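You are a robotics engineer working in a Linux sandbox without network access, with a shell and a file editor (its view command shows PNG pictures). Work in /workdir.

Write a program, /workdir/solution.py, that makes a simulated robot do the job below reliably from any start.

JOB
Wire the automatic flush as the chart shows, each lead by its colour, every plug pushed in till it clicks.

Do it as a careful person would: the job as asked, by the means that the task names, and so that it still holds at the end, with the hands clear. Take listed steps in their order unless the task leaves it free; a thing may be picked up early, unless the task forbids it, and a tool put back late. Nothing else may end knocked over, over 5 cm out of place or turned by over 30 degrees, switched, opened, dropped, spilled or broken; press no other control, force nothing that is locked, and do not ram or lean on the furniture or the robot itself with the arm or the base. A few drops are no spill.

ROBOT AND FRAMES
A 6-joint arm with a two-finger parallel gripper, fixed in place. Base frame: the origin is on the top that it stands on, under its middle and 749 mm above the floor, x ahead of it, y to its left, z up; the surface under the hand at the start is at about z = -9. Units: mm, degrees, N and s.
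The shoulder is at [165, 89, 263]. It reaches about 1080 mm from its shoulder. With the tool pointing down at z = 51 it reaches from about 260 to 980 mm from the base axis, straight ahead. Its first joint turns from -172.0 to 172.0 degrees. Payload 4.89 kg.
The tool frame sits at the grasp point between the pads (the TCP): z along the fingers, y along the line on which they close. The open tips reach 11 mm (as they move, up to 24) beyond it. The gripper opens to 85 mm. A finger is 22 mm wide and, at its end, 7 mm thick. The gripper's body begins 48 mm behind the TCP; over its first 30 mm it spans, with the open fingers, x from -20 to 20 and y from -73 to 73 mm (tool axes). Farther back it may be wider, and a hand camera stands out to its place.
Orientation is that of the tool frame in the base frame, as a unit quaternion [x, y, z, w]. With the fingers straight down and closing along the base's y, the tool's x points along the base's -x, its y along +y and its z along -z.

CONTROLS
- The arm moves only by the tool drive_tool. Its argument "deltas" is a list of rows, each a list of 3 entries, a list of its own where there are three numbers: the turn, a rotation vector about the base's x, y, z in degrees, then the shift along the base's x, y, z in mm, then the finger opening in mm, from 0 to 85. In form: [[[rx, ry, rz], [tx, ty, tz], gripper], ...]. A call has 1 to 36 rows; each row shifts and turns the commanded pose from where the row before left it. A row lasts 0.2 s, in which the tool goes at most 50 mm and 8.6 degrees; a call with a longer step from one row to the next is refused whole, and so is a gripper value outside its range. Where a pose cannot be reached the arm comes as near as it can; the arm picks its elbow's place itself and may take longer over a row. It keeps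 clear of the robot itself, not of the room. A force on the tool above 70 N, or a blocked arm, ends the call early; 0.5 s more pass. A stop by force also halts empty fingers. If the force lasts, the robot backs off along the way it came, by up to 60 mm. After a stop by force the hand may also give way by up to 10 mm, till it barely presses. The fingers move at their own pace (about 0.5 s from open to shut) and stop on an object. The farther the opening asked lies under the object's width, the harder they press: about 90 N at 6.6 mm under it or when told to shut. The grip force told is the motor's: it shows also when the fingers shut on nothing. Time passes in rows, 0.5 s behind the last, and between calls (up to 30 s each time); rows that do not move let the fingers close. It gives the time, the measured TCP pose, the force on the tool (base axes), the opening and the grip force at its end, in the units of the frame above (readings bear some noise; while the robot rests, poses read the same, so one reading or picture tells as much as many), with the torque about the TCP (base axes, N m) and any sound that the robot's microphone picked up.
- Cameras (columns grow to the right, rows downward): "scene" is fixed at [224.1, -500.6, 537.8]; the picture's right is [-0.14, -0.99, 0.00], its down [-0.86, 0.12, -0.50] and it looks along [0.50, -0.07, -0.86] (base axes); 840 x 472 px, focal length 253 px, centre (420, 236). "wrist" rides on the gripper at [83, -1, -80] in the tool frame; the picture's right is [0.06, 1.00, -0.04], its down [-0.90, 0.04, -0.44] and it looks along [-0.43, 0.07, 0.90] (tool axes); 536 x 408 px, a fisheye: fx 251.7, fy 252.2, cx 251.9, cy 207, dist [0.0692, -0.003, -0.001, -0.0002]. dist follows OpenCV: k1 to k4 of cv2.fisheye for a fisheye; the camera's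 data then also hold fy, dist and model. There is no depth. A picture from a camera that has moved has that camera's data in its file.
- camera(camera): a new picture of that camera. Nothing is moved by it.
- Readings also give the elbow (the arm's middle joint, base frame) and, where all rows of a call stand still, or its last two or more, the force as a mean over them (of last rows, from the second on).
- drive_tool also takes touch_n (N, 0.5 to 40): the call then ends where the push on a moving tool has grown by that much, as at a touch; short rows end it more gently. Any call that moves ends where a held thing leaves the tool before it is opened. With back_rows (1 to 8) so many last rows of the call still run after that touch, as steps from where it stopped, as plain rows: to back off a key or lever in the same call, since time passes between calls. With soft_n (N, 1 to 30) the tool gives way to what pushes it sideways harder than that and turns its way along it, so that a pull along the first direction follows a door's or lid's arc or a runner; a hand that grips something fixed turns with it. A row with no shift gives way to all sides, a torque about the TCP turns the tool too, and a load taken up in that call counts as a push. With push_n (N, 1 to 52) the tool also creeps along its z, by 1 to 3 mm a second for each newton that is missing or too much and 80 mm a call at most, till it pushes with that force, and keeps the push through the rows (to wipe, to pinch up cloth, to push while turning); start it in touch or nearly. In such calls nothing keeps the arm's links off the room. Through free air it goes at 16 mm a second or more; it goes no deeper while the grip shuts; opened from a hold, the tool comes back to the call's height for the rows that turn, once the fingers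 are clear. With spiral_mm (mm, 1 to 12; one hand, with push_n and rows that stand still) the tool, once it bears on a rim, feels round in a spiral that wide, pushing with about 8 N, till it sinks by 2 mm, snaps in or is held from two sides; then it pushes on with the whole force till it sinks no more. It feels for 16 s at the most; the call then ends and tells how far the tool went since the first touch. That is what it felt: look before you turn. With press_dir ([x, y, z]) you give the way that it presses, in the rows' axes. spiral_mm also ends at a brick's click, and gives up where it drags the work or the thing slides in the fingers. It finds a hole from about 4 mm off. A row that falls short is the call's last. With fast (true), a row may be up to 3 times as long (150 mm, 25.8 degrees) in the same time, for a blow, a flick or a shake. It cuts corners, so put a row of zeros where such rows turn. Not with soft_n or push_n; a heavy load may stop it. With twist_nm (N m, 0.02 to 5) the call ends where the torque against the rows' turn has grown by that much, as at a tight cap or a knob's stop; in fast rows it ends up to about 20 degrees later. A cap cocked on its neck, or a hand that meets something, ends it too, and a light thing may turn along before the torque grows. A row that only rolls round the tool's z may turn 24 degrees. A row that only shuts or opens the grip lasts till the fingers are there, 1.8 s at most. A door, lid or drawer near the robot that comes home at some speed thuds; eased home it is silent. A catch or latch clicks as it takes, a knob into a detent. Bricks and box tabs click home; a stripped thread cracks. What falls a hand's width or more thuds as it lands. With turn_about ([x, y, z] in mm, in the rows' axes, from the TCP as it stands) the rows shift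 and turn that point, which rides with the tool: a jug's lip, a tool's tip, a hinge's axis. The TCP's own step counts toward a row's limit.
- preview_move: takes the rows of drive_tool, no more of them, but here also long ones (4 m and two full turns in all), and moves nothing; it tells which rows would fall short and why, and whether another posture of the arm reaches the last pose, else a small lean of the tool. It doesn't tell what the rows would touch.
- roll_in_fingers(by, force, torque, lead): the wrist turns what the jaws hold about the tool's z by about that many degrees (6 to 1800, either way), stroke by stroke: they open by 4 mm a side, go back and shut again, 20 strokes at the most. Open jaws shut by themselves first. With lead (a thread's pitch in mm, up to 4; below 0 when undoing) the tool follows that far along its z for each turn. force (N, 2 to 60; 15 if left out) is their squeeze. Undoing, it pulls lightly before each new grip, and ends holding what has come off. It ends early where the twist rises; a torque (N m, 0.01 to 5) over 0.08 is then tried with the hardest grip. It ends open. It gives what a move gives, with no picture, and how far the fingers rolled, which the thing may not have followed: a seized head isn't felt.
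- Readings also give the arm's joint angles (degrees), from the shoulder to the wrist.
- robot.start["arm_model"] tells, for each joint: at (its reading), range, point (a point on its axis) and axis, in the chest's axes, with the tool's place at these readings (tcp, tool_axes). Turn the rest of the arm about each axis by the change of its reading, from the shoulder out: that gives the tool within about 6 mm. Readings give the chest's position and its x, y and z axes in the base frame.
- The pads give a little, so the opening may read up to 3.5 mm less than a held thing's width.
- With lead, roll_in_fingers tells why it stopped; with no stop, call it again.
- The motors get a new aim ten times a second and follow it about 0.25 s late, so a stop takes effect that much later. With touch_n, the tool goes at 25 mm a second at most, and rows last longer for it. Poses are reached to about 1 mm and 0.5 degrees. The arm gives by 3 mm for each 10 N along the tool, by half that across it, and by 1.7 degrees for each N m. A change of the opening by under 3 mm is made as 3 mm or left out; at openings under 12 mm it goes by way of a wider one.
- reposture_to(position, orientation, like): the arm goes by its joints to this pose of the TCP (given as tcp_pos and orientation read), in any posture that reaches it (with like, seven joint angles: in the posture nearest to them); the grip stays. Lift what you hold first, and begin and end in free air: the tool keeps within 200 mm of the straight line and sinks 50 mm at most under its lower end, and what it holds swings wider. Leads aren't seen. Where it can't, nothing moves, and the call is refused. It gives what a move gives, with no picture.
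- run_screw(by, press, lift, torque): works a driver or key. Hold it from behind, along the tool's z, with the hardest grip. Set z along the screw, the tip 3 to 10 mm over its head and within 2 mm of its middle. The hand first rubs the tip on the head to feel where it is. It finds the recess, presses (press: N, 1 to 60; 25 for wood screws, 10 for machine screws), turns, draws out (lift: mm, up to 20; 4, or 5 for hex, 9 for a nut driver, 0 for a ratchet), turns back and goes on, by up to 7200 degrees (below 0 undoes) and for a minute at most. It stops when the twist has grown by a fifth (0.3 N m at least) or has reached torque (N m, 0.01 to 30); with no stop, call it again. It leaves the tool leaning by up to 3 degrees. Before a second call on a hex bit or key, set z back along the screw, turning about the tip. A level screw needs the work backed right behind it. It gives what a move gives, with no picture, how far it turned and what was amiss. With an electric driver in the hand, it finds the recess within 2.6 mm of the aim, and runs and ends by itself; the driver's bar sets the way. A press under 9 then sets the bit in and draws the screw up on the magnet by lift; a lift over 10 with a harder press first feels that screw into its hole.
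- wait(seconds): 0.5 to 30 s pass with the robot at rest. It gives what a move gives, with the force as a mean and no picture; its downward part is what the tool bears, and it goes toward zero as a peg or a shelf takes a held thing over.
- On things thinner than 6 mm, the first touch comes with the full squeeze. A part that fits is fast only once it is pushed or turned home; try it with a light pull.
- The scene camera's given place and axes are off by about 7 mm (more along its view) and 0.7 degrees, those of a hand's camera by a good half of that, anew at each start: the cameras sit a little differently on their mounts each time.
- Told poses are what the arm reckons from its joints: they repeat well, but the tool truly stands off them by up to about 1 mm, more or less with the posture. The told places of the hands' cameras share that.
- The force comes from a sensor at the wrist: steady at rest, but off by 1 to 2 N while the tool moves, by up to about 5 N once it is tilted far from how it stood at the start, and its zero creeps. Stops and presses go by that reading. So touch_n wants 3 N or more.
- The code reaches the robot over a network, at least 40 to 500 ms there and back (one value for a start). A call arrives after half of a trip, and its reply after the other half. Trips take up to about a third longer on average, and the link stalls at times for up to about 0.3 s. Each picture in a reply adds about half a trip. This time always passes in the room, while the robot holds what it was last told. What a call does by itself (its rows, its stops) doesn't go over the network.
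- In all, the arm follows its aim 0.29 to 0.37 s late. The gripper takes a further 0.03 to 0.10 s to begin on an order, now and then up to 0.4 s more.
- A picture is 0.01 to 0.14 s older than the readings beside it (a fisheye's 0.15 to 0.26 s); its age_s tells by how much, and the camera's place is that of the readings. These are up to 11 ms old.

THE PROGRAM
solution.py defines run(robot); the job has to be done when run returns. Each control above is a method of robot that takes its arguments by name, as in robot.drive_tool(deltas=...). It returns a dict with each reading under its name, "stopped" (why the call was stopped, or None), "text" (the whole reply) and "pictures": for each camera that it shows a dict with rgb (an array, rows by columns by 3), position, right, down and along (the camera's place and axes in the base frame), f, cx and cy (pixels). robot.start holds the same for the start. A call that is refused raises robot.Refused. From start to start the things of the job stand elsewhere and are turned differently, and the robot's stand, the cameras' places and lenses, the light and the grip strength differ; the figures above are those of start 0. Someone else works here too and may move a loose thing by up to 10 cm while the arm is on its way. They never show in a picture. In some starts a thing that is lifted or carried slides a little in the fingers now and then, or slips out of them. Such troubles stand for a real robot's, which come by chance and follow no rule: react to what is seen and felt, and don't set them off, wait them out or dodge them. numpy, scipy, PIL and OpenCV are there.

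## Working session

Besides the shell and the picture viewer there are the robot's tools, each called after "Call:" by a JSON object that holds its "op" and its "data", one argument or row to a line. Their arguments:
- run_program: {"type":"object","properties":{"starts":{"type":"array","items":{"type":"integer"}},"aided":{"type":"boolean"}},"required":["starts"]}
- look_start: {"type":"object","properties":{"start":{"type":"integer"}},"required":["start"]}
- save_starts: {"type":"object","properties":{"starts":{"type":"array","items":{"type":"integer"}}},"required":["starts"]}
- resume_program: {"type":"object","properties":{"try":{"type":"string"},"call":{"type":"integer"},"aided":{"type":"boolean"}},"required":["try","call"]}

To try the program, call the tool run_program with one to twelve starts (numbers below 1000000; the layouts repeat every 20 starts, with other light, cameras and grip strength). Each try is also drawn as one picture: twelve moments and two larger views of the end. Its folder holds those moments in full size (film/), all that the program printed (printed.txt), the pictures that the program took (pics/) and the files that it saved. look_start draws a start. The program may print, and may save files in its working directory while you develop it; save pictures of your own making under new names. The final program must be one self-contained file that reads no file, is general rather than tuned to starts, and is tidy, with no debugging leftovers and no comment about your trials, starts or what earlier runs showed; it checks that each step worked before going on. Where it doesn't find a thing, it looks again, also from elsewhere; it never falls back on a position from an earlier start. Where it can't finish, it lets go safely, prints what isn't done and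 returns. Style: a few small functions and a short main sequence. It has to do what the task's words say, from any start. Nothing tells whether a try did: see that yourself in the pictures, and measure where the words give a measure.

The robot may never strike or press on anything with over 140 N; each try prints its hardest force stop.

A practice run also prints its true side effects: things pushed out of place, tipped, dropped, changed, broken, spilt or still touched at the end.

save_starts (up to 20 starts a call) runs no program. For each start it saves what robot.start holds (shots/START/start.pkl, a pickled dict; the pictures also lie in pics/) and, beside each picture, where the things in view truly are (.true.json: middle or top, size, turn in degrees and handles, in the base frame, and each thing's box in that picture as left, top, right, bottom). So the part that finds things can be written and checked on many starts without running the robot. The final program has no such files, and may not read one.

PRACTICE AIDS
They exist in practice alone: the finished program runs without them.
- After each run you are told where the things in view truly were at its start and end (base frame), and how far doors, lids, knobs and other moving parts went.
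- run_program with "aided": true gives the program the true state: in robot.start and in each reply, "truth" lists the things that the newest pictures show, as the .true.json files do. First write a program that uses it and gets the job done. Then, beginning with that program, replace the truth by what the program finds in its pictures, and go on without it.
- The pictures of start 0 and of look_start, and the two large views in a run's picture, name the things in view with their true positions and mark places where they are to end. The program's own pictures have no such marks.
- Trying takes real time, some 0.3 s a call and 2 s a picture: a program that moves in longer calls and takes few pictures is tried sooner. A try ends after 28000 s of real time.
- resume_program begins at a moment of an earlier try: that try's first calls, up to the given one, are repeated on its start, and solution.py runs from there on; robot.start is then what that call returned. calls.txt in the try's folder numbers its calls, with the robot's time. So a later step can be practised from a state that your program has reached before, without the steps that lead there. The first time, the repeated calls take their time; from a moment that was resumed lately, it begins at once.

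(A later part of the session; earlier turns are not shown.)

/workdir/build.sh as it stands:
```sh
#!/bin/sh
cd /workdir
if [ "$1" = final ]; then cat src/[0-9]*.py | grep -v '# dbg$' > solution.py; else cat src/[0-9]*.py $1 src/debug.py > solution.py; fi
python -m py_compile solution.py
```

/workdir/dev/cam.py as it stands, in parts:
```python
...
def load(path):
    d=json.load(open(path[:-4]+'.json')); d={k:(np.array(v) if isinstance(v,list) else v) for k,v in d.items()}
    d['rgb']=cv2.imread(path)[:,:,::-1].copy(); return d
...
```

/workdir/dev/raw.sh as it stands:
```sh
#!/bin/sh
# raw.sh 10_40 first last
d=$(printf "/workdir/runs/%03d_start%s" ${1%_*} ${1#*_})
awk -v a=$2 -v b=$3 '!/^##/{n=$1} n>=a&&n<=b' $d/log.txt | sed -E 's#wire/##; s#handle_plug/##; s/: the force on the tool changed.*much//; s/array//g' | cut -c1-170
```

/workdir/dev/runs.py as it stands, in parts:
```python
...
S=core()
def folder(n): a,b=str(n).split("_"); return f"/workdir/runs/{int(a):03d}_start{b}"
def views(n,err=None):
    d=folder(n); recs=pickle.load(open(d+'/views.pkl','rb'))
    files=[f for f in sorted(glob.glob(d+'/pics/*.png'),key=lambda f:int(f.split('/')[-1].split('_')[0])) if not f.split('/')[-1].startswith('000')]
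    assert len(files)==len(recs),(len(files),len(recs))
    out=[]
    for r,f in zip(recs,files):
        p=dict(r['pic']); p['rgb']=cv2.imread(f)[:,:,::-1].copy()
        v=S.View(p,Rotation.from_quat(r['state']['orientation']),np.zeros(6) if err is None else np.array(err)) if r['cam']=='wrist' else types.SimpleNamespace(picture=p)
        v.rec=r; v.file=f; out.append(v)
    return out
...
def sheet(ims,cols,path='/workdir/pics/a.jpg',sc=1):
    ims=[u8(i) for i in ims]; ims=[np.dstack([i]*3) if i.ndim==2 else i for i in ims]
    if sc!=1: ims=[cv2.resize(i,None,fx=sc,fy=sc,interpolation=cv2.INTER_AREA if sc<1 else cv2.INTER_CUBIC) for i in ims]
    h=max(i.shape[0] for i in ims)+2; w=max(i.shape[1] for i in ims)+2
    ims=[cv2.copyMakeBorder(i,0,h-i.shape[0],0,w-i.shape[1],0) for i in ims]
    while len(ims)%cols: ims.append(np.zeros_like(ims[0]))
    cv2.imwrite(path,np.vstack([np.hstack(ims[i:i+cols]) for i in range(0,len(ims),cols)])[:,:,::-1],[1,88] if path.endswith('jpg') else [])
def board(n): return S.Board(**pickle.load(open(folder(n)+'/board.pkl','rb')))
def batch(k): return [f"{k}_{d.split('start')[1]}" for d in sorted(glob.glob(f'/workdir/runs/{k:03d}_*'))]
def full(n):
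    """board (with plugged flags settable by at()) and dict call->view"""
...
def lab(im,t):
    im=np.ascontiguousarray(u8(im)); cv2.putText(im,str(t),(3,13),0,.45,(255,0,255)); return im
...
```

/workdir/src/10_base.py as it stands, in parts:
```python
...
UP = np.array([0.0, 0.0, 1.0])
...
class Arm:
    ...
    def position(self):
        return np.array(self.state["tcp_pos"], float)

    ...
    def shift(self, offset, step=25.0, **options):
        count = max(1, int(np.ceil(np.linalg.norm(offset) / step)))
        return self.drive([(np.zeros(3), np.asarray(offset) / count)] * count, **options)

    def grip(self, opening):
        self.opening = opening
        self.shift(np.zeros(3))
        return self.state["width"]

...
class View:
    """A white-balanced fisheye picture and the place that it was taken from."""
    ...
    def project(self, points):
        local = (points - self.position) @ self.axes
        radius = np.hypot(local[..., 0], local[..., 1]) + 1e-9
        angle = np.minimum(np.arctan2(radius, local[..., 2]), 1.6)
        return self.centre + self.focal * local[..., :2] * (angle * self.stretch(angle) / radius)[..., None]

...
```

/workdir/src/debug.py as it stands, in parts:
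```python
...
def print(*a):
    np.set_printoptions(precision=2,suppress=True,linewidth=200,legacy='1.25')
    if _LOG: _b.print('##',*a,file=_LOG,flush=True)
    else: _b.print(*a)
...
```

```bash
cd /workdir; dev/raw.sh 12_40 99 140; echo; dev/raw.sh 12_45 138 164
```

```text
99 take/move 178.9 [738.7, -233.4, 136.1] q7 50.4 F [-0.1, -0.2, 0.6] T  w 22.7  
100 take/move 180.1 [739.0, -233.0, 87.4] q7 50.2 F [0.2, 0.1, 0.1] T  w 22.7  
101 take/move 182.9 [738.0, -232.1, 36.6] q7 49.7 F [0.7, 0.3, 0.3] T  w 22.7  
102 take/move 185.3 [739.4, -233.5, 16.6] q7 50.2 F [0.3, 0.1, 0.2] T  w 22.7  
103 take/grip/shift 186.5 [739.4, -233.5, 16.7] q7 50.2 F [0.31, -0.01, 0.31] T  w 13.2  
104 plug_in/carry/move 189.7 [738.8, -233.2, 77.4] q7 50.2 F [0.4, -0.8, -0.6] T  w 13.2  
105 plug_in/carry/move 196.1 [605.6, -269.8, 77.1] q7 47.0 F [1.4, 0.0, -0.3] T  w 13.2  
106 PIC 21 plug_in/look
## nose -2.25 depth 19.402966325548515 roll 0 seat [-70.23  21.38  68.99]
107 plug_in/move 200.0 [610.5, -341.3, 77.2] q7 42.2 F [0.2, -0.3, -0.3] T  w 13.2  
108 plug_in/insert/move 201.6 [611.0, -342.8, 60.1] q7 41.7 F [0.5, -0.4, 0.9] T  w 13.2  
109 plug_in/insert/push_home/shift 203.7 [611.1, -352.8, 60.0] q7 41.2 F [-1.8, -0.5, 0.5] T [-0.08, 0.14, -0.12] w 13.2 stopped in row 7 a 
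110 plug_in/insert/push_home/shift 204.9 [611.0, -353.6, 60.2] q7 40.9 F [-0.7, 3.4, 0.4] T [0.04, 0.12, -0.04] w 13.2  
111 plug_in/insert/push_home/shift 206.1 [611.1, -355.2, 60.2] q7 40.8 F [-1.2, 8.7, 1.4] T [0.05, 0.15, -0.05] w 13.2  
112 plug_in/insert/push_home/shift 207.4 [610.9, -355.9, 60.3] q7 40.6 F [-0.2, 12.6, 2.3] T [0.18, 0.1, -0.01] w 13.2  
113 plug_in/insert/push_home/shift 208.6 [611.0, -356.4, 60.5] q7 40.6 F [-3.7, 19.2, 3.5] T [0.19, 0.09, -0.07] w 13.2  
114 plug_in/insert/push_home/shift 209.8 [611.0, -356.9, 60.7] q7 40.3 F [-2.3, 25.5, 2.4] T [0.32, 0.01, -0.05] w 13.2  
115 plug_in/insert/push_home/shift 211.0 [610.9, -357.4, 60.6] q7 40.1 F [-1.2, 31.3, 3.2] T [0.39, -0.04, 0.0] w 13.2  
116 plug_in/insert/push_home/shift 212.2 [611.0, -357.9, 60.6] q7 40.1 F [-3.7, 37.2, 5.1] T [0.47, 0.07, -0.03] w 13.2  
117 plug_in/insert/push_home/shift 213.4 [611.1, -358.6, 60.8] q7 40.0 F [-2.1, 42.1, 3.5] T [0.55, 0.05, -0.04] w 13.2  
118 plug_in/insert/push_home/shift 214.6 [611.1, -358.8, 60.9] q7 39.8 F [-5.0, 48.7, 5.8] T [0.69, 0.1, -0.05] w 13.2  
119 plug_in/insert/push_home/shift 215.8 [611.1, -359.0, 61.1] q7 39.7 F [-3.2, 53.5, 4.3] T [0.78, 0.08, -0.05] w 13.2  
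120 plug_in/insert/push_home/shift 216.9 [611.4, -360.5, 60.7] q7 39.5 F [-3.7, 57.8, 3.0] T [0.75, 0.03, -0.02] w 13.2  
## push False force 58.4 touch [-69.87  28.37  69.52] end [-69.6   20.67  70.22]
121 plug_in/insert/push_home/shift 218.8 [611.1, -359.9, 59.5] q7 40.0 F [6.7, 5.4, -11.8] T [0.33, -0.01, 0.15] w 13.2  
122 plug_in/insert/shift 220.6 [609.1, -345.5, 64.7] q7 41.4 F [0.3, -0.2, 0.0] T  w 13.2  
123 plug_in/insert/move 221.6 [610.3, -342.9, 62.2] q7 41.9 F [0.4, -0.4, 0.1] T  w 13.2  
124 plug_in/insert/push_home/shift 223.9 [611.1, -353.0, 61.2] q7 41.2 F [1.0, -0.4, -0.5] T [0.04, 0.16, -0.03] w 13.2 stopped in row 8 a 
125 plug_in/insert/push_home/shift 225.2 [611.1, -354.6, 61.4] q7 41.1 F [-1.1, 4.1, -0.8] T [0.11, 0.0, -0.03] w 13.2  
126 plug_in/insert/push_home/shift 226.3 [611.4, -355.6, 61.6] q7 41.0 F [-2.0, 7.9, 0.8] T [0.16, 0.03, -0.04] w 13.2  
127 plug_in/insert/push_home/shift 227.5 [611.4, -356.0, 61.7] q7 40.8 F [-1.4, 14.0, 1.8] T [0.23, -0.01, -0.01] w 13.2  
128 plug_in/insert/push_home/shift 228.7 [611.2, -356.4, 61.7] q7 40.6 F [-2.3, 21.1, 1.4] T [0.34, 0.05, -0.02] w 13.2  
129 plug_in/insert/push_home/shift 229.9 [611.2, -356.9, 61.7] q7 40.4 F [-0.8, 26.1, 1.8] T [0.47, 0.06, 0.01] w 13.2  
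130 plug_in/insert/push_home/shift 231.1 [611.3, -357.3, 61.8] q7 40.4 F [-3.7, 32.0, 4.1] T [0.55, 0.08, -0.03] w 13.2  
131 plug_in/insert/push_home/shift 232.3 [611.3, -357.8, 62.0] q7 40.2 F [-1.2, 38.1, 3.1] T [0.66, 0.05, 0.06] w 13.2  
132 plug_in/insert/push_home/shift 233.5 [611.5, -358.5, 62.1] q7 40.3 F [-3.4, 42.6, 3.6] T [0.64, 0.12, 0.0] w 13.2  
133 plug_in/insert/push_home/shift 234.7 [611.5, -358.6, 62.2] q7 40.1 F [-3.1, 50.1, 3.4] T [0.77, 0.07, -0.01] w 13.2  
134 plug_in/insert/push_home/shift 235.9 [611.5, -358.9, 62.4] q7 39.9 F [-3.6, 57.2, 2.7] T [0.95, 0.17, -0.01] w 13.2  
## push False force 57.7 touch [-69.85  28.17  70.72] end [-69.82  22.26  71.92]
135 plug_in/insert/push_home/shift 237.7 [611.2, -358.3, 61.3] q7 40.5 F [4.9, 6.1, -9.5] T [0.24, -0.08, 0.07] w 13.2  
136 plug_in/insert/shift 239.3 [609.3, -344.7, 66.2] q7 41.8 F [0.5, -0.7, -0.6] T  w 13.2  
137 plug_in/insert/move 240.5 [610.6, -343.1, 56.3] q7 42.0 F [0.9, 0.0, 0.4] T  w 13.2  
138 plug_in/insert/push_home/shift 242.8 [611.0, -353.3, 56.4] q7 41.4 F [0.1, 0.4, -0.7] T [-0.02, 0.02, -0.01] w 13.2 stopped in row 8 a 
139 plug_in/insert/push_home/shift 244.0 [611.1, -353.4, 56.6] q7 41.3 F [-1.8, 8.0, 1.9] T [0.07, 0.07, -0.06] w 13.2  
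140 plug_in/insert/push_home/shift 245.2 [611.0, -353.5, 56.8] q7 41.1 F [-1.3, 13.9, 2.9] T [0.2, 0.06, -0.02] w 13.2  

138 plug_in/carry/move 274.4 [201.9, -485.9, 83.9] q7 8.6 F [-0.3, 0.0, -0.6] T  w 13.2  
139 plug_in/carry/move 292.1 [259.1, -906.0, 83.6] q7 -84.7 F [-0.3, 0.8, 0.5] T  w 13.2  
140 PIC 25 plug_in/look
## nose -0.75 depth 19.31749262936669 roll -20 seat [348.11  21.74  67.46]
141 plug_in/move 295.9 [329.6, -906.9, 84.3] q7 -80.2 F [-0.7, 0.4, 0.4] T  w 13.2  
142 plug_in/insert/move 297.3 [331.7, -907.4, 65.8] q7 -80.1 F [-0.2, 0.6, 0.5] T  w 13.2  
143 plug_in/insert/push_home/shift 299.5 [342.3, -907.6, 66.1] q7 -79.4 F [0.7, 0.0, -0.2] T [-0.05, -0.18, 0.05] w 13.2 stopped in row 8 a 
144 plug_in/insert/push_home/shift 300.6 [342.5, -907.5, 66.3] q7 -79.3 F [-4.9, 1.2, 0.5] T [-0.01, -0.09, 0.05] w 13.2  
145 plug_in/insert/push_home/shift 301.7 [343.3, -907.7, 66.6] q7 -79.3 F [-9.0, 5.7, 2.8] T [0.0, -0.09, 0.13] w 13.2  
146 plug_in/insert/push_home/shift 302.9 [343.8, -907.4, 66.8] q7 -78.9 F [-12.8, 1.7, 1.2] T [-0.03, 0.05, -0.01] w 13.2  
147 plug_in/insert/push_home/shift 304.0 [344.2, -907.2, 66.7] q7 -78.7 F [-17.7, 1.1, 1.4] T [-0.01, 0.09, -0.04] w 13.2  
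148 plug_in/insert/push_home/shift 305.1 [344.5, -907.4, 66.9] q7 -78.7 F [-22.3, 4.2, 2.7] T [0.01, 0.15, -0.02] w 13.2  
149 plug_in/insert/push_home/shift 306.2 [344.7, -907.2, 67.0] q7 -78.4 F [-28.7, 1.5, 2.5] T [-0.02, 0.24, -0.1] w 13.2  
150 plug_in/insert/push_home/shift 307.3 [345.2, -907.3, 67.0] q7 -78.4 F [-32.6, 4.7, 1.6] T [0.04, 0.36, -0.08] w 13.2  
151 plug_in/insert/push_home/shift 308.5 [345.4, -907.2, 67.1] q7 -78.2 F [-36.7, 1.8, 1.4] T [0.02, 0.43, -0.13] w 13.2  
152 plug_in/insert/push_home/shift 309.6 [346.8, -907.4, 66.8] q7 -78.1 F [-41.2, 2.3, 1.3] T [0.05, 0.45, -0.11] w 13.2  
153 plug_in/insert/push_home/shift 310.7 [346.9, -907.4, 66.9] q7 -77.9 F [-45.7, 2.6, 1.3] T [0.03, 0.52, -0.15] w 13.2  
154 plug_in/insert/push_home/shift 311.8 [347.1, -907.4, 67.0] q7 -77.8 F [-52.7, 6.6, 2.3] T [0.04, 0.64, -0.16] w 13.2  
155 plug_in/insert/push_home/shift 312.9 [348.8, -907.5, 67.0] q7 -77.6 F [-52.3, 1.2, 0.9] T [0.01, 0.62, -0.18] w 12.9  
156 plug_in/insert/push_home/shift 314.1 [349.1, -907.5, 67.0] q7 -77.5 F [-57.1, 2.3, -0.1] T [-0.02, 0.76, -0.21] w 12.9  
## push False force 56.9 touch [348.24  28.03  67.62] end [348.    21.24  68.52]
157 plug_in/insert/push_home/shift 315.8 [348.7, -907.4, 66.2] q7 -78.1 F [-16.9, -12.4, -4.3] T [-0.24, 0.3, -0.26] w 12.9  
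158 plug_in/insert/shift 317.5 [347.9, -907.4, 65.8] q7 -78.6 F [19.6, -22.4, -8.6] T  w 13.2  
159 plug_in/insert/move 319.0 [343.2, -907.1, 66.4] q7 -79.1 F [-9.0, 3.6, 1.7] T  w 13.2 stopped in row 1 a 
160 plug_in/insert/shift 320.2 [343.2, -907.1, 66.4] q7 -79.0 F [-0.5, 0.2, 0.1] T  w 13.2 stopped in row 1 a 
161 plug_in/insert/shift 321.3 [341.8, -906.9, 66.5] q7 -79.1 F [-3.5, 1.7, 0.2] T  w 13.2 stopped in row 1 a 
162 lay_down/move 322.4 [341.9, -906.8, 66.5] q7 -79.0 F [-2.7, -0.5, -1.0] T  w 13.2 stopped in row 1 a 
163 lay_down/move 323.5 [342.2, -906.8, 66.5] q7 -79.0 F [-2.8, 0.5, 0.5] T  w 13.2 stopped in row 1 a 
164 let_go/grip/shift 324.6 [343.1, -906.6, 66.7] q7 -79.0 F [-0.91, 0.07, 0.29] T  w 22.5  
```

```bash
cd /workdir; python dev/sm.py 12_40 12_45 12_52| grep OK | cut -c1-200; python dev/sm.py 11_40 11_45 | grep OK | cut -c1-200
```

```text
53 yellow -26 79 77 130 0 0 True 0 to 1 w13.5 n-1.5 OK(20N 0.5,-0.6 28.2>20.6) 
 [553 look_from 22.4  {'heard': 'thud'}]558 blue -221 123 99 129 0 0 True 0 to 5 w13.2 n-1.75 OK(24N 0.5,-0.5 28.0>19.7) 
585 yellow 115 170 -66 130 0 0 True 0 to 2 w13.5 n0.0 OK(21N 0.5,-0.5 29.6>21.2) 
612 blue 83 273 -152 131 0 0 True 0 to 6 w13.5 n-1.25 OK(28N 0.9,-0.5 30.6>21.3) 
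658 green -104 157 -93 126 0 0 True 0 to 4 w13.5 n-0.25 OK(28N 0.2,-0.5 29.8>21.5) 
703 green -108 189 -112 127 0 0 True 0 to 7 w13.5 n-0.5 OK(23N 0.0,-0.1 30.8>21.8) 
730 red -176 239 -67 129 0 0 True 0 to 0 w13.5 n-1.75 OK(24N -0.1,-0.6 28.5>20.2) 
760 red -200 280 -94 130 0 0 True 0 to 3 w13.5 n-0.75 OK(36N 0.2,-0.5 29.8>21.3) 
87 green -52 93 -107 131 0 0 True 0 to 4 w13.2 n-0.75 OK(23N -0.4,-0.6 28.9>20.6) 
387 red -177 132 -67 131 0 0 True 0 to 0 w13.2 n-1.75 OK(31N -0.2,-0.1 27.8>20.1) 
444 red -192 233 -74 131 0 0 True 0 to 3 w13.2 n-2.0 OK(27N 0.0,-0.5 27.1>19.4) 
471 green 324 130 -46 130 0 0 True 0 to 7 w13.2 n-1.25 OK(23N 0.5,-0.9 29.1>20.2) 
499 yellow 68 143 -34 128 0 0 True 0 to 2 w13.2 n-0.75 OK(29N -0.1,-0.1 27.4>20.1) 
91 green -125 131 -112 131 0 0 True 0 to 4 w13.7 n0.5 OK(14N -0.0,-1.1 31.1>21.8) 
134 green -189 227 106 130 0 0 True 0 to 7 w13.7 n1.25 OK(18N -0.0,-1.2 31.4>21.7) 
172 red -20 255 -51 131 0 0 True 0 to 3 w13.7 n-1.0 OK(14N -0.2,-0.9 29.7>20.5) 
232 red 222 155 -83 131 0 0 True 0 to 0 w13.7 n0.5 OK(18N -0.3,-0.4 29.4>21.2) 
259 yellow -59 143 54 131 0 0 True 0 to 1 w13.7 n-1.0 OK(12N -0.2,-1.0 29.3>20.1) 
696 blue -117 153 -25 131 0 0 True 0 to 5 w13.2 n-1.75 OK(21N -0.2,-0.5 29.0>19.2) 
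 [735 look_from 22.3  {'heard': 'thud'}]740 blue -147 172 134 132 0 0 True 0 to 6 w13.7 n2.5 miss(24N -0.7,-0.4 30.9>30.6) miss(22N 0.5,2.4 31.2>30.9) OK(23N -0.3,-4.2 30.8>21.9) 
53 yellow -26 79 77 130 0 0 True 0 to 1 w13.5 n-1.25 OK(22N 0.2,-1.5 28.9>20.4) 
98 blue -59 155 99 130 0 0 True 0 to 5 w13.5 n-1.25 OK(26N 0.5,-1.0 28.5>20.4) 
125 yellow -197 156 35 129 0 0 True 0 to 2 w13.5 n-0.75 OK(57N 0.5,0.3 27.4>17.9) 
159 blue 62 266 110 130 0 0 True 0 to 6 w13.5 n-0.75 OK(22N 0.2,-1.0 30.1>20.6) 
186 red -166 231 -63 130 0 0 True 0 to 0 w13.5 n-0.25 OK(25N 0.1,-0.6 29.7>21.3) 
214 red -198 280 -95 130 0 0 True 0 to 3 w13.5 n-0.25 OK(30N 0.2,-1.0 29.2>21.3) 
263 green -141  249 -91 127 0 0 True 0 to 4 w13.5 n-0.5 OK(24N 0.2,-0.4 28.6>20.9) 
53 green -52 93 -107 131 0 0 True 0 to 4 w13.2 n0.0 OK(23N 0.1,0.1 31.0>21.6) 
81 yellow  2 117 63 131 0 0 True 0 to 2 w13.2 n-2.0 OK(24N 0.7,-0.3 28.1>19.4) 
126 yellow -141 198 71 131 0 0 True 0 to 1 w13.2 n-1.75 OK(24N 0.7,-0.2 28.7>20.1) 
154 blue 143 126 111 131 0 0 True 0 to 5 w13.2 n-2.0 OK(43N 0.2,-0.6 28.7>19.8) 
184 red -197 232 -65 131 0 0 True 0 to 0 w13.2 n-0.75 OK(32N 0.4,-0.4 28.4>20.4) 
211 red -223 155 -84 131 0 0 True 0 to 3 w13.2 n-0.25 OK(25N 0.3,-0.3 29.2>20.9) 
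255 green -27 153 -96 131 0 0 True 0 to 7 w13.2 n-0.75 OK(24N 0.5,0.2 29.8>20.7) 
```

```bash
cd /workdir/dev; cat > t9.py <<'E'
from runs import *
b,V=full('12_40')
v=V[106]
for t in v.rec['truth']:
    if 'yellow plug' in t['name']: print(t)
for n in ('12_40','12_45','12_52','11_40','11_45'):
    b,V=full(n); print(n)
    L=open(folder(n)+'/log.txt').read().split('\n')
    for k,v in V.items():
        if 'plug_in' in v.rec['who']:
            tcp=np.array(v.rec['state']['tcp_pos'])
            ts=[t for t in v.rec['truth'] if 'plug' in t['name']]
            if not ts: continue
            t=min(ts,key=lambda t:np.linalg.norm(np.array(t['centre'])-tcp))
            i=[j for j,l in enumerate(L) if l.startswith(f'{k} PIC')][0]
            res=[l for l in L[i:] if l.startswith('## push') or l.startswith('## RES')][0]
            print(k,t['name'],v.tool.inv().apply(np.array(t['centre'])-tcp),{a:t[a] for a in t if a not in('name','centre','box','size','top')},res[3:28])
E
python t9.py | cut -c1-220
```

```text
{'name': 'yellow plug', 'centre': [606.0, -277.0, 59.0], 'size': [14.0, 14.0, 45.0], 'yaw': 165.0, 'tilt': 84, 'foot_top_z': [49.0, 70.0]}
{'name': 'yellow plug', 'centre': [746.0, -358.0, 40.0], 'size': [14.0, 14.0, 45.0], 'yaw': -41.0, 'tilt': 90, 'foot_top_z': [33.0, 47.0]}
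12_40
62 yellow plug [-7.78  0.04 19.58] {'yaw': 30.0, 'tilt': 90, 'foot_top_z': [51.0, 65.0]} push True force 20.5 touc
106 yellow plug [-7.22  0.03 18.1 ] {'yaw': 165.0, 'tilt': 84, 'foot_top_z': [49.0, 70.0]} push False force 58.4 tou
178 yellow plug [-7.31 -0.18 16.74] {'yaw': 163.0, 'tilt': 80, 'foot_top_z': [48.0, 73.0]} push False force 58.7 tou
257 yellow plug [-7.11 -0.15 16.5 ] {'yaw': 157.0, 'tilt': 77, 'foot_top_z': [47.0, 75.0]} push False force 56.5 tou
335 yellow plug [-7.53 -0.34 17.73] {'yaw': 170.0, 'tilt': 82, 'foot_top_z': [48.0, 73.0]} push False force 56.6 tou
406 yellow plug [-7.44  0.24 16.74] {'yaw': 166.0, 'tilt': 79, 'foot_top_z': [48.0, 75.0]} push False force 61.2 tou
478 yellow plug [-7.32 -0.38 16.63] {'yaw': 169.0, 'tilt': 77, 'foot_top_z': [47.0, 76.0]} push False force 57.1 tou
566 blue plug [-7.65 -0.63 19.11] {'yaw': -176.0, 'tilt': 90, 'foot_top_z': [50.0, 66.0]} push True force 24.3 touc
593 yellow plug [-8.46  0.19 19.09] {'yaw': 4.0, 'tilt': 90, 'foot_top_z': [49.0, 67.0]} push True force 21.1 touc
620 blue plug [-8.32 -0.02 19.4 ] {'yaw': 6.0, 'tilt': 90, 'foot_top_z': [51.0, 65.0]} push True force 28.0 touc
666 green plug [-9.37 -0.03 18.87] {'yaw': -169.0, 'tilt': 90, 'foot_top_z': [51.0, 65.0]} push True force 27.8 touc
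711 green plug [-8.59 -0.2  17.71] {'yaw': -174.0, 'tilt': 90, 'foot_top_z': [51.0, 66.0]} push True force 23.0 touc
738 red plug [-7.85  0.12 18.48] {'yaw': -175.0, 'tilt': 90, 'foot_top_z': [51.0, 66.0]} push True force 23.5 touc
768 red plug [-8.99  0.25 18.62] {'yaw': -175.0, 'tilt': 90, 'foot_top_z': [52.0, 66.0]} push True force 36.3 touc
12_45
96 green plug [-8.98  0.62 18.45] {'yaw': -97.0, 'tilt': 90, 'foot_top_z': [59.0, 73.0]} push True force 22.9 touc
140 green plug [-7.92  0.21 17.64] {'yaw': 68.0, 'tilt': 85, 'foot_top_z': [57.0, 77.0]} push False force 56.9 tou
230 green plug [-8.22  0.58 17.55] {'yaw': 67.0, 'tilt': 79, 'foot_top_z': [55.0, 81.0]} push False force 57.7 tou
339 green plug [-7.48  0.11 17.74] {'yaw': 83.0, 'tilt': 84, 'foot_top_z': [56.0, 78.0]} push False force 56.3 tou
395 red plug [-7.6   0.28 19.1 ] {'yaw': -93.0, 'tilt': 90, 'foot_top_z': [59.0, 73.0]} push True force 30.8 touc
452 red plug [-6.87 -0.14 19.21] {'yaw': -94.0, 'tilt': 90, 'foot_top_z': [58.0, 72.0]} push True force 27.4 touc
479 green plug [-7.87  0.13 20.09] {'yaw': 89.0, 'tilt': 90, 'foot_top_z': [58.0, 75.0]} push True force 22.6 touc
507 yellow plug [-8.16  0.19 18.62] {'yaw': 111.0, 'tilt': 88, 'foot_top_z': [59.0, 75.0]} push True force 29.1 touc
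534 yellow plug [-6.44 -0.2  18.49] {'yaw': 105.0, 'tilt': 86, 'foot_top_z': [57.0, 77.0]} push False force 56.6 tou
622 yellow plug [-6.9  -0.04 17.44] {'yaw': 169.0, 'tilt': 83, 'foot_top_z': [58.0, 77.0]} push False force 57.5 tou
691 yellow plug [-6.48 -0.39 17.11] {'yaw': 131.0, 'tilt': 82, 'foot_top_z': [57.0, 79.0]} push False force 57.2 tou
763 yellow plug [-7.1   0.07 18.6 ] {'yaw': 145.0, 'tilt': 83, 'foot_top_z': [58.0, 77.0]} push False force 58.0 tou
12_52
99 green plug [-8.47  0.17 18.76] {'yaw': 5.0, 'tilt': 91, 'foot_top_z': [59.0, 75.0]} push True force 13.7 touc
180 red plug [-7.05 -0.08 18.62] {'yaw': 13.0, 'tilt': 90, 'foot_top_z': [60.0, 74.0]} push True force 13.6 touc
240 red plug [-7.91  0.23 18.13] {'yaw': -172.0, 'tilt': 88, 'foot_top_z': [58.0, 75.0]} push True force 17.9 touc
267 yellow plug [-6.55  0.34 18.68] {'yaw': 153.0, 'tilt': 90, 'foot_top_z': [60.0, 74.0]} push True force 11.6 touc
327 yellow plug [-5.1  0.  14.7] {'yaw': 126.0, 'tilt': 68, 'foot_top_z': [54.0, 87.0]} push False force 21.0 tou
392 yellow plug [-5.68  0.2  14.81] {'yaw': 90.0, 'tilt': 64, 'foot_top_z': [56.0, 88.0]} RESULT yellow False 11011
413 yellow plug [-5.6   0.22 15.3 ] {'yaw': 52.0, 'tilt': 71, 'foot_top_z': [55.0, 85.0]} push False force 62.8 tou
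480 yellow plug [-7.25  0.03 16.92] {'yaw': 20.0, 'tilt': 80, 'foot_top_z': [56.0, 83.0]} push False force 60.9 tou
567 yellow plug [-6.34 -0.44 15.98] {'yaw': 35.0, 'tilt': 72, 'foot_top_z': [54.0, 86.0]} push False force 57.3 tou
639 yellow plug [-5.54  0.23 15.29] {'yaw': 30.0, 'tilt': 72, 'foot_top_z': [54.0, 86.0]} push False force 60.9 tou
704 blue plug [-5.86 -0.03 19.88] {'yaw': 180.0, 'tilt': 90, 'foot_top_z': [58.0, 75.0]} push True force 20.8 touc
748 blue plug [-8.35 -0.19 18.18] {'yaw': 166.0, 'tilt': 95, 'foot_top_z': [57.0, 79.0]} push False force 24.0 tou
11_40
62 yellow plug [-7.4  -0.28 20.1 ] {'yaw': -24.0, 'tilt': 90, 'foot_top_z': [52.0, 66.0]} push True force 21.8 touc
106 blue plug [-8.3  -0.02 18.97] {'yaw': -178.0, 'tilt': 90, 'foot_top_z': [52.0, 66.0]} push True force 26.3 touc
134 yellow plug [-7.31  0.2  17.57] {'yaw': 118.0, 'tilt': 84, 'foot_top_z': [50.0, 69.0]} push True force 56.9 touc
167 blue plug [-8.06 -0.43 19.61] {'yaw': -175.0, 'tilt': 90, 'foot_top_z': [52.0, 68.0]} push True force 22.3 touc
194 red plug [-8.8   0.02 18.08] {'yaw': -174.0, 'tilt': 90, 'foot_top_z': [51.0, 66.0]} push True force 24.7 touc
222 red plug [-7.94 -0.81 18.47] {'yaw': -147.0, 'tilt': 90, 'foot_top_z': [52.0, 66.0]} push True force 30.4 touc
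271 green plug [-8.34  0.3  18.8 ] {'yaw': 1.0, 'tilt': 90, 'foot_top_z': [52.0, 66.0]} push True force 23.6 touc
11_45
62 green plug [-9.18 -0.12 20.26] {'yaw': -104.0, 'tilt': 91, 'foot_top_z': [58.0, 73.0]} push True force 22.9 touc
89 yellow plug [-7.35  0.6  19.31] {'yaw': 92.0, 'tilt': 90, 'foot_top_z': [58.0, 72.0]} push True force 23.7 touc
134 yellow plug [-7.22 -0.1  20.16] {'yaw': -95.0, 'tilt': 90, 'foot_top_z': [58.0, 73.0]} push True force 23.7 touc
162 blue plug [-7.33  0.1  18.53] {'yaw': 27.0, 'tilt': 91, 'foot_top_z': [59.0, 73.0]} push True force 42.9 touc
192 red plug [-8.27 -0.2  19.62] {'yaw': -91.0, 'tilt': 90, 'foot_top_z': [59.0, 73.0]} push True force 32.5 touc
219 red plug [-8.58 -0.23 18.87] {'yaw': 84.0, 'tilt': 90, 'foot_top_z': [59.0, 73.0]} push True force 25.1 touc
263 green plug [-8.58  0.07 19.61] {'yaw': 90.0, 'tilt': 91, 'foot_top_z': [56.0, 74.0]} push True force 23.8 touc
```

```bash
cd /workdir/dev; cat > inhand.py <<'E'
from runs import *
def collect(batches):
    out=[]
    for n in sum((batch(k) for k in batches),[]):
        try: b,V=full(n)
        except Exception as e: print(n,e); continue
        L=open(folder(n)+'/log.txt').read().split('\n')
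        for k,v in V.items():
            if 'plug_in' in v.rec['who'] and v.rec['truth']:
                tcp=np.array(v.rec['state']['tcp_pos'])
                ts=[t for t in v.rec['truth'] if 'plug' in t['name']]
                if not ts: continue
                t=min(ts,key=lambda t:np.linalg.norm(np.array(t['centre'])-tcp))
                i=[j for j,l in enumerate(L) if l.startswith(f'{k} PIC')][0]
                w=L[i+1].split(); depth=float(w[w.index('depth')+1])
                out.append(dict(n=n,k=k,pic=v.picture,state=v.rec['state'],mount=pickle.load(open(folder(n)+'/board.pkl','rb'))['mount'],scale=b.scale,colour=t['name'].split()[0],tilt=90-t['tilt'],size=t['size'],centre=v.tool.inv().apply(np.array(t['centre'])-tcp),depth=depth))
    return out
def view(d): return S.View(d['pic'],Rotation.from_quat(d['state']['orientation']),d['mount'])
if __name__=='__main__':
    D=collect([int(a) for a in sys.argv[1:]]); pickle.dump(D,open('inhand.pkl','wb')); print(len(D),sorted(d['tilt'] for d in D))
    ims=[]
    for n,k in (('12_40',62),('12_40',106),('12_40',257),('12_52',327),('12_52',267),('12_52',748),('12_45',96),('12_45',230),('12_45',395),('12_45',691)):
        d=[d for d in D if (d['n'],d['k'])==(n,k)][0]; v=view(d)
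        c=v.project(np.array(d['state']['tcp_pos'])+v.tool.apply([0,0,18])).astype(int)
        ims.append(lab(cv2.resize(v.rgb[c[1]-50:c[1]+50,c[0]-35:c[0]+35],None,fx=4,fy=4,interpolation=cv2.INTER_CUBIC),d['tilt']))
    sheet(ims,5)
E
python inhand.py 10 11 12
```

```text
183 [-5, -2, -1, -1, -1, -1, -1, -1, -1, -1, -1, -1, -1, -1, 0, 0, 0, 0, 0, 0, 0, 0, 0, 0, 0, 0, 0, 0, 0, 0, 0, 0, 0, 0, 0, 0, 0, 0, 0, 0, 0, 0, 0, 0, 0, 0, 0, 0, 0, 0, 0, 0, 0, 0, 0, 0, 0, 0, 0, 0, 0, 0, 0, 0, 0, 0, 0, 0, 0, 0, 0, 0, 0, 0, 0, 0, 0, 0, 0, 0, 0, 0, 0, 0, 0, 0, 0, 0, 0, 0, 0, 0, 0, 0, 0, 0, 0, 0, 0, 0, 0, 0, 0, 0, 0, 0, 0, 0, 0, 0, 0, 0, 0, 0, 0, 0, 0, 0, 0, 0, 0, 0, 0, 0, 0, 0, 0, 0, 0, 0, 0, 0, 0, 0, 0, 0, 0, 0, 1, 1, 1, 1, 1, 1, 1, 1, 1, 1, 2, 2, 2, 2, 2, 3, 3, 3, 4, 4, 4, 4, 4, 5, 6, 6, 6, 7, 7, 8, 8, 9, 10, 10, 11, 11, 13, 13, 13, 18, 18, 19, 22, 24, 26]
```

View /workdir/pics/a.jpg

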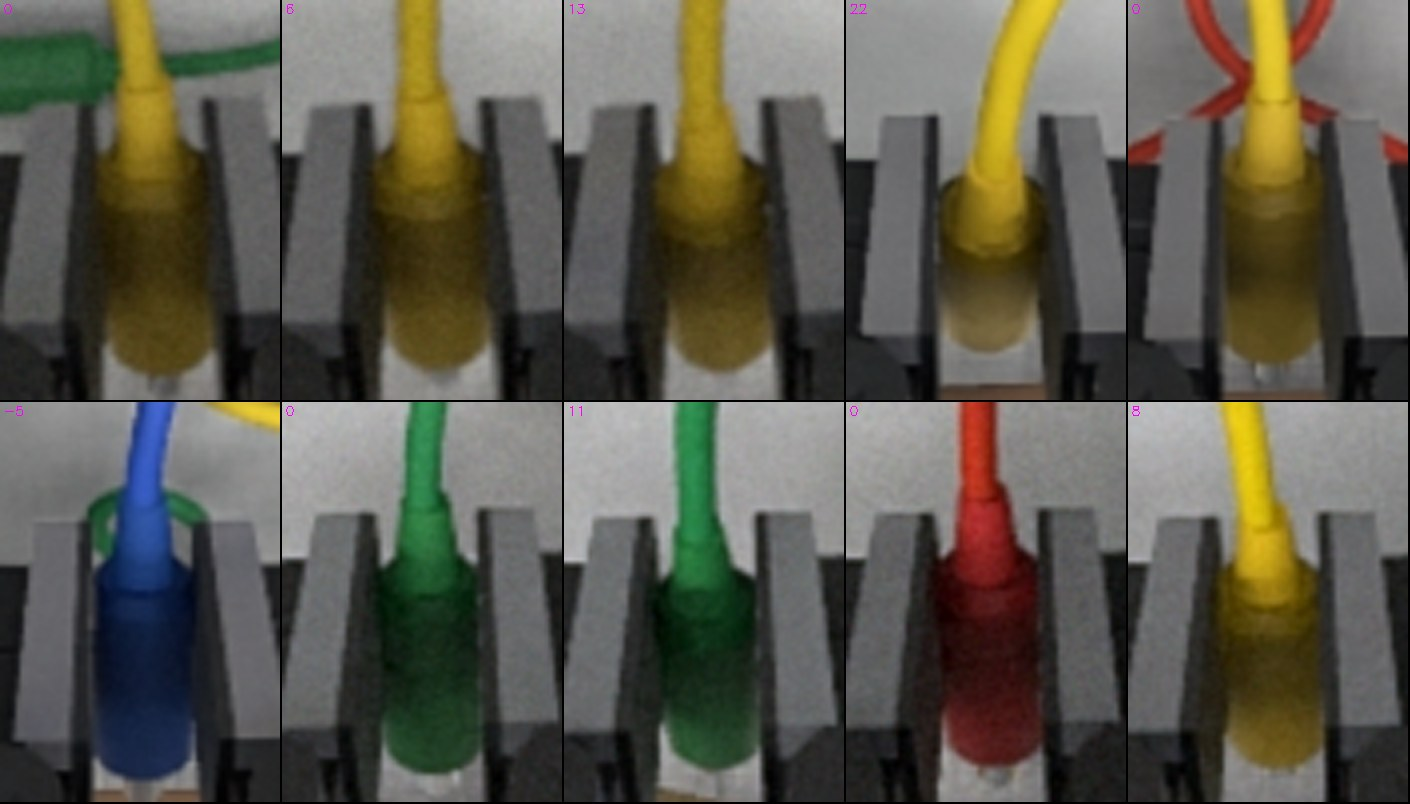

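```bash
cd /workdir/dev; cat > t10.py <<'E'
from runs import *
D=pickle.load(open('inhand.pkl','rb'))
for n in sorted({d['n'] for d in D}):
    E=[d for d in D if d['n']==n]
    print(n,round(14*E[0]['scale'],2),E[0]['size'],np.mean([d['state']['width'] for d in E]).round(2),np.mean([d['state']['gripper_force'] for d in E]).round(0),[d['tilt'] for d in E])
E
python t10.py; cd ..; grep -n "" runs/012_start40/calls.txt | sed -n '248,256p' | cut -c1-150;  dev/raw.sh 12_40 246 256; dev/raw.sh 12_52 316 326
```

```text
10_40 13.66 [14.0, 14.0, 45.0] 13.45 68.0 [0, 0, 0, 1, 0, 2, 2, 0, 0, 0, 0, 0, 2, 0, 3, 0, 4, 0]
10_43 13.55 [14.0, 14.0, 45.0] 13.49 48.0 [0, 0, 0, 0, 0, 1, 4]
10_44 14.93 [15.0, 15.0, 49.0] 14.79 92.0 [0, 3, 0, 0, 1, 0, 0]
10_45 13.43 [13.0, 13.0, 45.0] 13.24 70.0 [1, 0, 0, 0, 0, 0, 0, 0, 1, 0, 0, 0, 9, 24]
11_40 13.65 [14.0, 14.0, 45.0] 13.5 68.0 [0, 0, 6, 0, 0, 0, 0]
11_41 13.31 [13.0, 13.0, 44.0] 13.15 20.0 [-1, 0, 0, 0, 13, 0, 4, 0]
11_43 13.56 [14.0, 14.0, 45.0] 13.44 48.0 [0, 0, 0, 0, 0, -1, 3]
11_45 13.42 [13.0, 13.0, 45.0] 13.29 70.0 [-1, 0, 0, -1, 0, 0, -1]
11_47 13.93 [14.0, 14.0, 46.0] 13.85 80.0 [-1, 0, 0, 0, 0, 0, -2, 0]
11_49 14.28 [14.0, 14.0, 47.0] 14.16 85.0 [0, 1, 0, 0, 0, 0, 0, 0]
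11_53 14.36 [14.0, 14.0, 48.0] 14.18 72.0 [0, 0, 0, 1, 0, 0, 1, 0]
11_55 13.45 [13.0, 13.0, 45.0] 13.32 97.0 [0, 0, 0, 0, 0, 0, 0, 0]
12_40 13.64 [14.0, 14.0, 45.0] 13.37 68.0 [0, 6, 10, 13, 8, 11, 13, 0, 0, 0, 0, 0, 0, 0]
12_42 14.3 [14.0, 14.0, 48.0] 13.89 34.0 [0, 0, 0, 1, -1, 0, 0]
12_43 13.56 [14.0, 14.0, 45.0] 13.4 48.0 [0, 0, 0, 0, 0, 0, 0, -1]
12_45 13.41 [13.0, 13.0, 45.0] 13.2 70.0 [0, 5, 11, 6, 0, 0, 0, 2, 4, 7, 8, 7]
12_46 14.24 [14.0, 14.0, 47.0] 13.96 65.0 [0, 0, 0, 0, 4, 0, 0]
12_50 13.82 [14.0, 14.0, 46.0] 13.6 50.0 [0, 0, -1, -1, 0, 0, -1, 0]
12_51 13.98 [14.0, 14.0, 46.0] 13.8 63.0 [0, 0, 0, 1, 0, 0, 0, 0]
12_52 13.83 [14.0, 14.0, 46.0] 13.57 95.0 [-1, 0, 2, 0, 22, 26, 19, 10, 18, 18, 0, -5]
248:248 445.6 s drive_tool
249:249 445.8 s camera
250:250 447.8 s drive_tool
251:251 449.0 s drive_tool
252:252 451.8 s drive_tool
253:253 454.4 s drive_tool
254:254 455.6 s drive_tool
255:255 458.9 s drive_tool
256:256 465.2 s drive_tool
246 PIC 25 overview/look_from/look
## seen [('red', -202.0, 283.0, -76, 1.21), ('red', -167.0, 233.0, -64, 1.15), ('yellow', -205.0, 146.0, -6, 1.21), ('green', -144.0, 198.0, -87, 1.13), ('green', -184.0,
247 close_up/look_from/move 444.6 [740.6, -281.3, 135.9] q7 52.9 F [0.0, 0.8, 0.0] T  w 22.4  
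248 close_up/look_from/shift 445.6 [740.4, -281.3, 135.7] q7 52.9 F [-0.38, 0.37, 0.33] T  w 22.4  
249 PIC 26 close_up/look_from/look
## plug ('yellow', ([-203.24,  145.53]), 0.2790859328050601, 128) ((0, 0), True, 0.0) to 2
250 take/move 447.8 [735.0, -217.4, 137.1] q7 56.7 F [0.3, -0.2, 0.2] T  w 22.4  
251 take/move 449.0 [734.9, -217.0, 86.3] q7 56.7 F [0.1, 0.0, 0.5] T  w 22.4  
252 take/move 451.8 [734.6, -217.3, 37.7] q7 56.7 F [0.3, -0.4, 0.8] T  w 22.4  
253 take/move 454.4 [734.7, -217.8, 16.8] q7 57.2 F [0.5, -0.4, 0.4] T  w 22.4  
254 take/grip/shift 455.6 [734.7, -217.8, 16.7] q7 57.2 F [0.66, -0.24, 0.65] T  w 13.2  
255 plug_in/carry/move 458.9 [734.6, -217.3, 77.4] q7 57.2 F [0.1, 0.4, -0.5] T  w 13.2  
256 plug_in/carry/move 465.2 [605.7, -269.9, 77.5] q7 46.9 F [1.0, -0.2, 0.6] T  w 13.2  
316 PIC 46 overview/look_from/look
## seen [('yellow', -74.0, 114.0, -72, 1.24), ('blue', -191.0, 259.0, 161, 0.93)]
317 close_up/look_from/move 786.1 [626.2, -301.1, 142.9] q7 49.7 F [-0.5, 0.9, -1.1] T  w 23.3  
318 close_up/look_from/shift 787.1 [626.1, -301.0, 143.1] q7 49.7 F [-0.4, 1.07, -0.97] T  w 23.3  
319 PIC 47 close_up/look_from/look
## plug ('yellow', ([-74.04, 114.1 ]), -69.53892923775891, 129) ((0, 0), True, 0.0) to 2
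320 take/move 790.5 [632.6, -242.9, 143.6] q7 123.6 F [-0.5, 0.3, -1.3] T  w 23.3  
321 take/move 791.8 [633.6, -242.5, 94.2] q7 123.8 F [-1.0, -0.1, 0.1] T  w 23.3  
322 take/move 794.5 [633.9, -242.6, 44.5] q7 123.8 F [-0.5, 0.5, -0.4] T  w 23.3  
323 take/move 797.1 [632.9, -243.1, 24.1] q7 123.7 F [-0.3, -0.1, -0.7] T  w 23.3  
324 take/grip/shift 798.5 [632.9, -243.1, 24.2] q7 123.7 F [-0.43, 0.1, -0.53] T  w 13.2  
325 plug_in/carry/move 801.8 [632.7, -243.1, 86.2] q7 123.7 F [-0.9, 0.6, -1.3] T  w 13.2  
326 plug_in/carry/move 804.4 [622.9, -248.9, 85.7] q7 53.4 F [-0.1, 0.1, -1.1] T  w 13.2  
```

```bash
cd /workdir; cat > src/t_wedge.py <<'E'
def run(robot):
    arm = Arm.__new__(Arm); arm.robot, arm.state, arm.mount_error = robot, robot.start, np.zeros(6)
    arm.opening = robot.start['width']; wide = arm.opening
    goal = arm.position; width = 13.65 if goal[0] > 700 else 13.83
    def tilt():
        r = robot.camera(camera='wrist')
        t = min((t for t in r['truth'] if 'plug' in t['name']), key=lambda t: np.linalg.norm(t['centre'] - arm.position))
        return t['tilt'], t['foot_top_z']
    def say(*a): _b.print(*a, 'z', round(arm.position[2] - goal[2], 1), arm.force, arm.state['width'], arm.state['gripper_force'])
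    for under in (0.4, 0.8, 1.3):
        say('before', tilt())
        arm.shift(UP * 8)
        arm.grip(width - under); say('under', under)
        for _ in range(7):
            left = arm.position[2] - goal[2]
            if left < 0.5: break
            arm.shift(-UP * min(left, 4.5), 2.0); say(' ')
        arm.grip(0.0); say('shut')
        arm.shift(UP * 6); say(tilt())
        arm.shift(goal - arm.position, 2.0)
        arm.grip(wide)
E
./build.sh src/t_wedge.py
```

```text
(no output)
```

Call:
{"op": "resume_program", "data": {
  "try": "012_start40",
  "call": 253,
  "aided": true
}}

```text
start 40: the program ran to its end; ended at 488 s after 32 calls; force stops 0; side effects: the hand isn't clear of fs yellow lead a; picture: runs/013_start40/film.png
truly, at the start (base frame, mm): yellow lead middle [425.0, -259.0, -6.0]; yellow plug middle [571.0, -254.0, -2.0], turned -98.0 degrees; yellow plug middle [563.0, -305.0, -2.0], turned 81.0 degrees; red lead middle [839.0, -68.0, -6.0]; red plug middle [723.0, -91.0, -2.0], turned -72.0 degrees; red plug middle [693.0, -143.0, -2.0], turned -59.0 degrees; green lead middle [831.0, -187.0, -6.0]; green plug middle [673.0, -179.0, -2.0], turned -82.0 degrees; green plug middle [720.0, -279.0, -2.0], turned -85.0 degrees; blue lead middle [306.0, -193.0, -5.0]; blue plug middle [432.0, -158.0, -2.0], turned -124.0 degrees; blue plug middle [455.0, -256.0, -2.0], turned 90.0 degrees; wiring chart middle [517.0, -591.0, 115.0], turned 179.0 degrees
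truly, at the end (base frame, mm): yellow lead middle [659.0, -207.0, 7.0]; yellow plug middle [736.0, -229.0, 0.0], turned 156.0 degrees; red lead middle [839.0, -69.0, -6.0]; red plug middle [723.0, -90.0, -2.0], turned -71.0 degrees; red plug middle [693.0, -144.0, -2.0], turned -60.0 degrees; green lead middle [831.0, -187.0, -6.0]; green plug middle [672.0, -179.0, -2.0], turned -83.0 degrees; green plug middle [720.0, -279.0, -2.0], turned 95.0 degrees; blue lead middle [411.0, -230.0, -6.0]; blue plug middle [456.0, -136.0, -2.0], turned -95.0 degrees; blue plug middle [589.0, -190.0, -2.0], turned -71.0 degrees; wiring chart middle [517.0, -591.0, 115.0], turned 179.0 degrees; carton of cable ties middle [1086.0, -482.0, 45.0], turned 121.0 degrees
before (77, [-13.0, 14.0]) z 0.0 [ 0.5 -0.4  0.4] 22.4 0.1
under 0.4 z 8.2 [ 0.39 -0.27 -0.12] 13.5 0.3
  z 3.3 [0.2 0.2 0.8] 13.5 0.9
  z 0.1 [ 0.3 -0.5  0.5] 13.5 0.1
shut z 0.1 [ 0.1  -0.31  0.68] 13.5 67.8
(79, [-7.0, 20.0]) z 6.2 [ 0.3 -0.2 -0.2] 13.5 67.4
before (78, [-13.0, 14.0]) z 0.1 [-0.1  -0.08  0.91] 22.4 0.0
under 0.8 z 8.0 [-0.75  0.   -0.17] 13.5 5.3
  z 4.2 [-0.9  0.7  2.7] 13.5 6.3
  z 2.8 [-1.8  1.5  8.4] 13.5 5.3
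  z -0.9 [-0.3  2.   6.5] 13.2 3.4
shut z -0.9 [-0.84 -0.01  5.46] 13.2 53.7
(90, [-9.0, 11.0]) z 2.0 [0.3 0.2 0.2] 13.2 53.3
before (78, [-13.0, 14.0]) z 0.8 [-0.41 -0.18  0.51] 22.4 0.1
under 1.3 z 8.4 [-0.22 -0.48 -0.17] 13.5 3.0
  z 4.4 [-0.3  0.1  2.5] 13.2 3.6
  z 0.5 [-1.1  0.4  2.9] 13.2 1.8
  z 0.4 [-1.   0.   2.8] 13.2 1.9
shut z 0.4 [-0.88  0.09  3.04] 13.2 53.6
(90, [-7.0, 10.0]) z 4.3 [ 0.4 -0.4  0.2] 13.2 53.6
```

Call:
{"op": "resume_program", "data": {
  "try": "012_start52",
  "call": 323,
  "aided": true
}}

```text
start 52: the program ran to its end; ended at 831 s after 32 calls; force stops 0; side effects: the hand isn't clear of fs yellow lead a; picture: runs/014_start52/film.png
truly, at the start (base frame, mm): 
truly, at the end (base frame, mm): yellow lead middle [719.0, -191.0, 16.0]; yellow plug middle [629.0, -245.0, 9.0], turned 63.0 degrees; red lead middle [753.0, -285.0, 25.0]; red plug middle [576.0, -347.0, 48.0], turned 23.0 degrees; red plug middle [907.0, -345.0, 48.0], turned -175.0 degrees; green lead middle [349.0, -305.0, 23.0]; green plug middle [528.0, -347.0, 48.0], turned -1.0 degrees; green plug middle [197.0, -349.0, 48.0], turned -1.0 degrees; blue lead middle [773.0, -55.0, 17.0]; blue plug middle [743.0, -104.0, 5.0], turned -164.0 degrees; blue plug middle [725.0, -229.0, 5.0], turned 177.0 degrees; wiring chart middle [551.0, -620.0, 137.0], turned -179.0 degrees
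before (68, [-7.0, 26.0]) z 0.0 [-0.3 -0.1 -0.7] 23.3 0.2
under 0.4 z 8.8 [-0.26  0.25 -0.63] 13.2 0.1
  z 3.6 [-0.2  0.6 -0.6] 13.2 0.0
  z 0.5 [-0.5  0.3 -1. ] 13.2 0.1
  z -0.4 [-0.5  0.3 -1.2] 13.2 0.1
shut z -0.3 [-0.33  0.43 -1.1 ] 13.2 94.3
(66, [-1.0, 33.0]) z 6.0 [-0.6 -0.2 -1.6] 13.2 94.5
before (66, [-7.0, 27.0]) z 0.1 [-0.43  0.42 -0.29] 23.3 0.1
under 0.8 z 7.6 [-0.96  0.86 -1.08] 13.2 0.1
  z 3.4 [-0.5 -0.2 -0.9] 13.2 0.1
  z 0.1 [-0.5  0.9 -0.3] 13.2 0.0
shut z 0.1 [-0.46  0.81 -0.12] 13.2 94.4
(66, [-2.0, 32.0]) z 5.6 [-0.3  0.4 -0.9] 13.2 94.6
before (66, [-7.0, 27.0]) z 0.0 [-0.2   0.68 -0.31] 23.3 0.1
under 1.3 z 7.9 [-0.94  0.82 -1.04] 13.2 5.6
  z 6.6 [-0.6  2.5  5.9] 13.2 6.8
  z 4.0 [1.8 4.2 9.1] 13.2 7.3
  z -0.6 [2.2 1.8 8.6] 13.2 5.6
shut z -0.8 [0.68 2.8  8.54] 13.2 75.4
(90, [-2.0, 15.0]) z 1.0 [-1.3  1.  -0.7] 13.2 76.0
```

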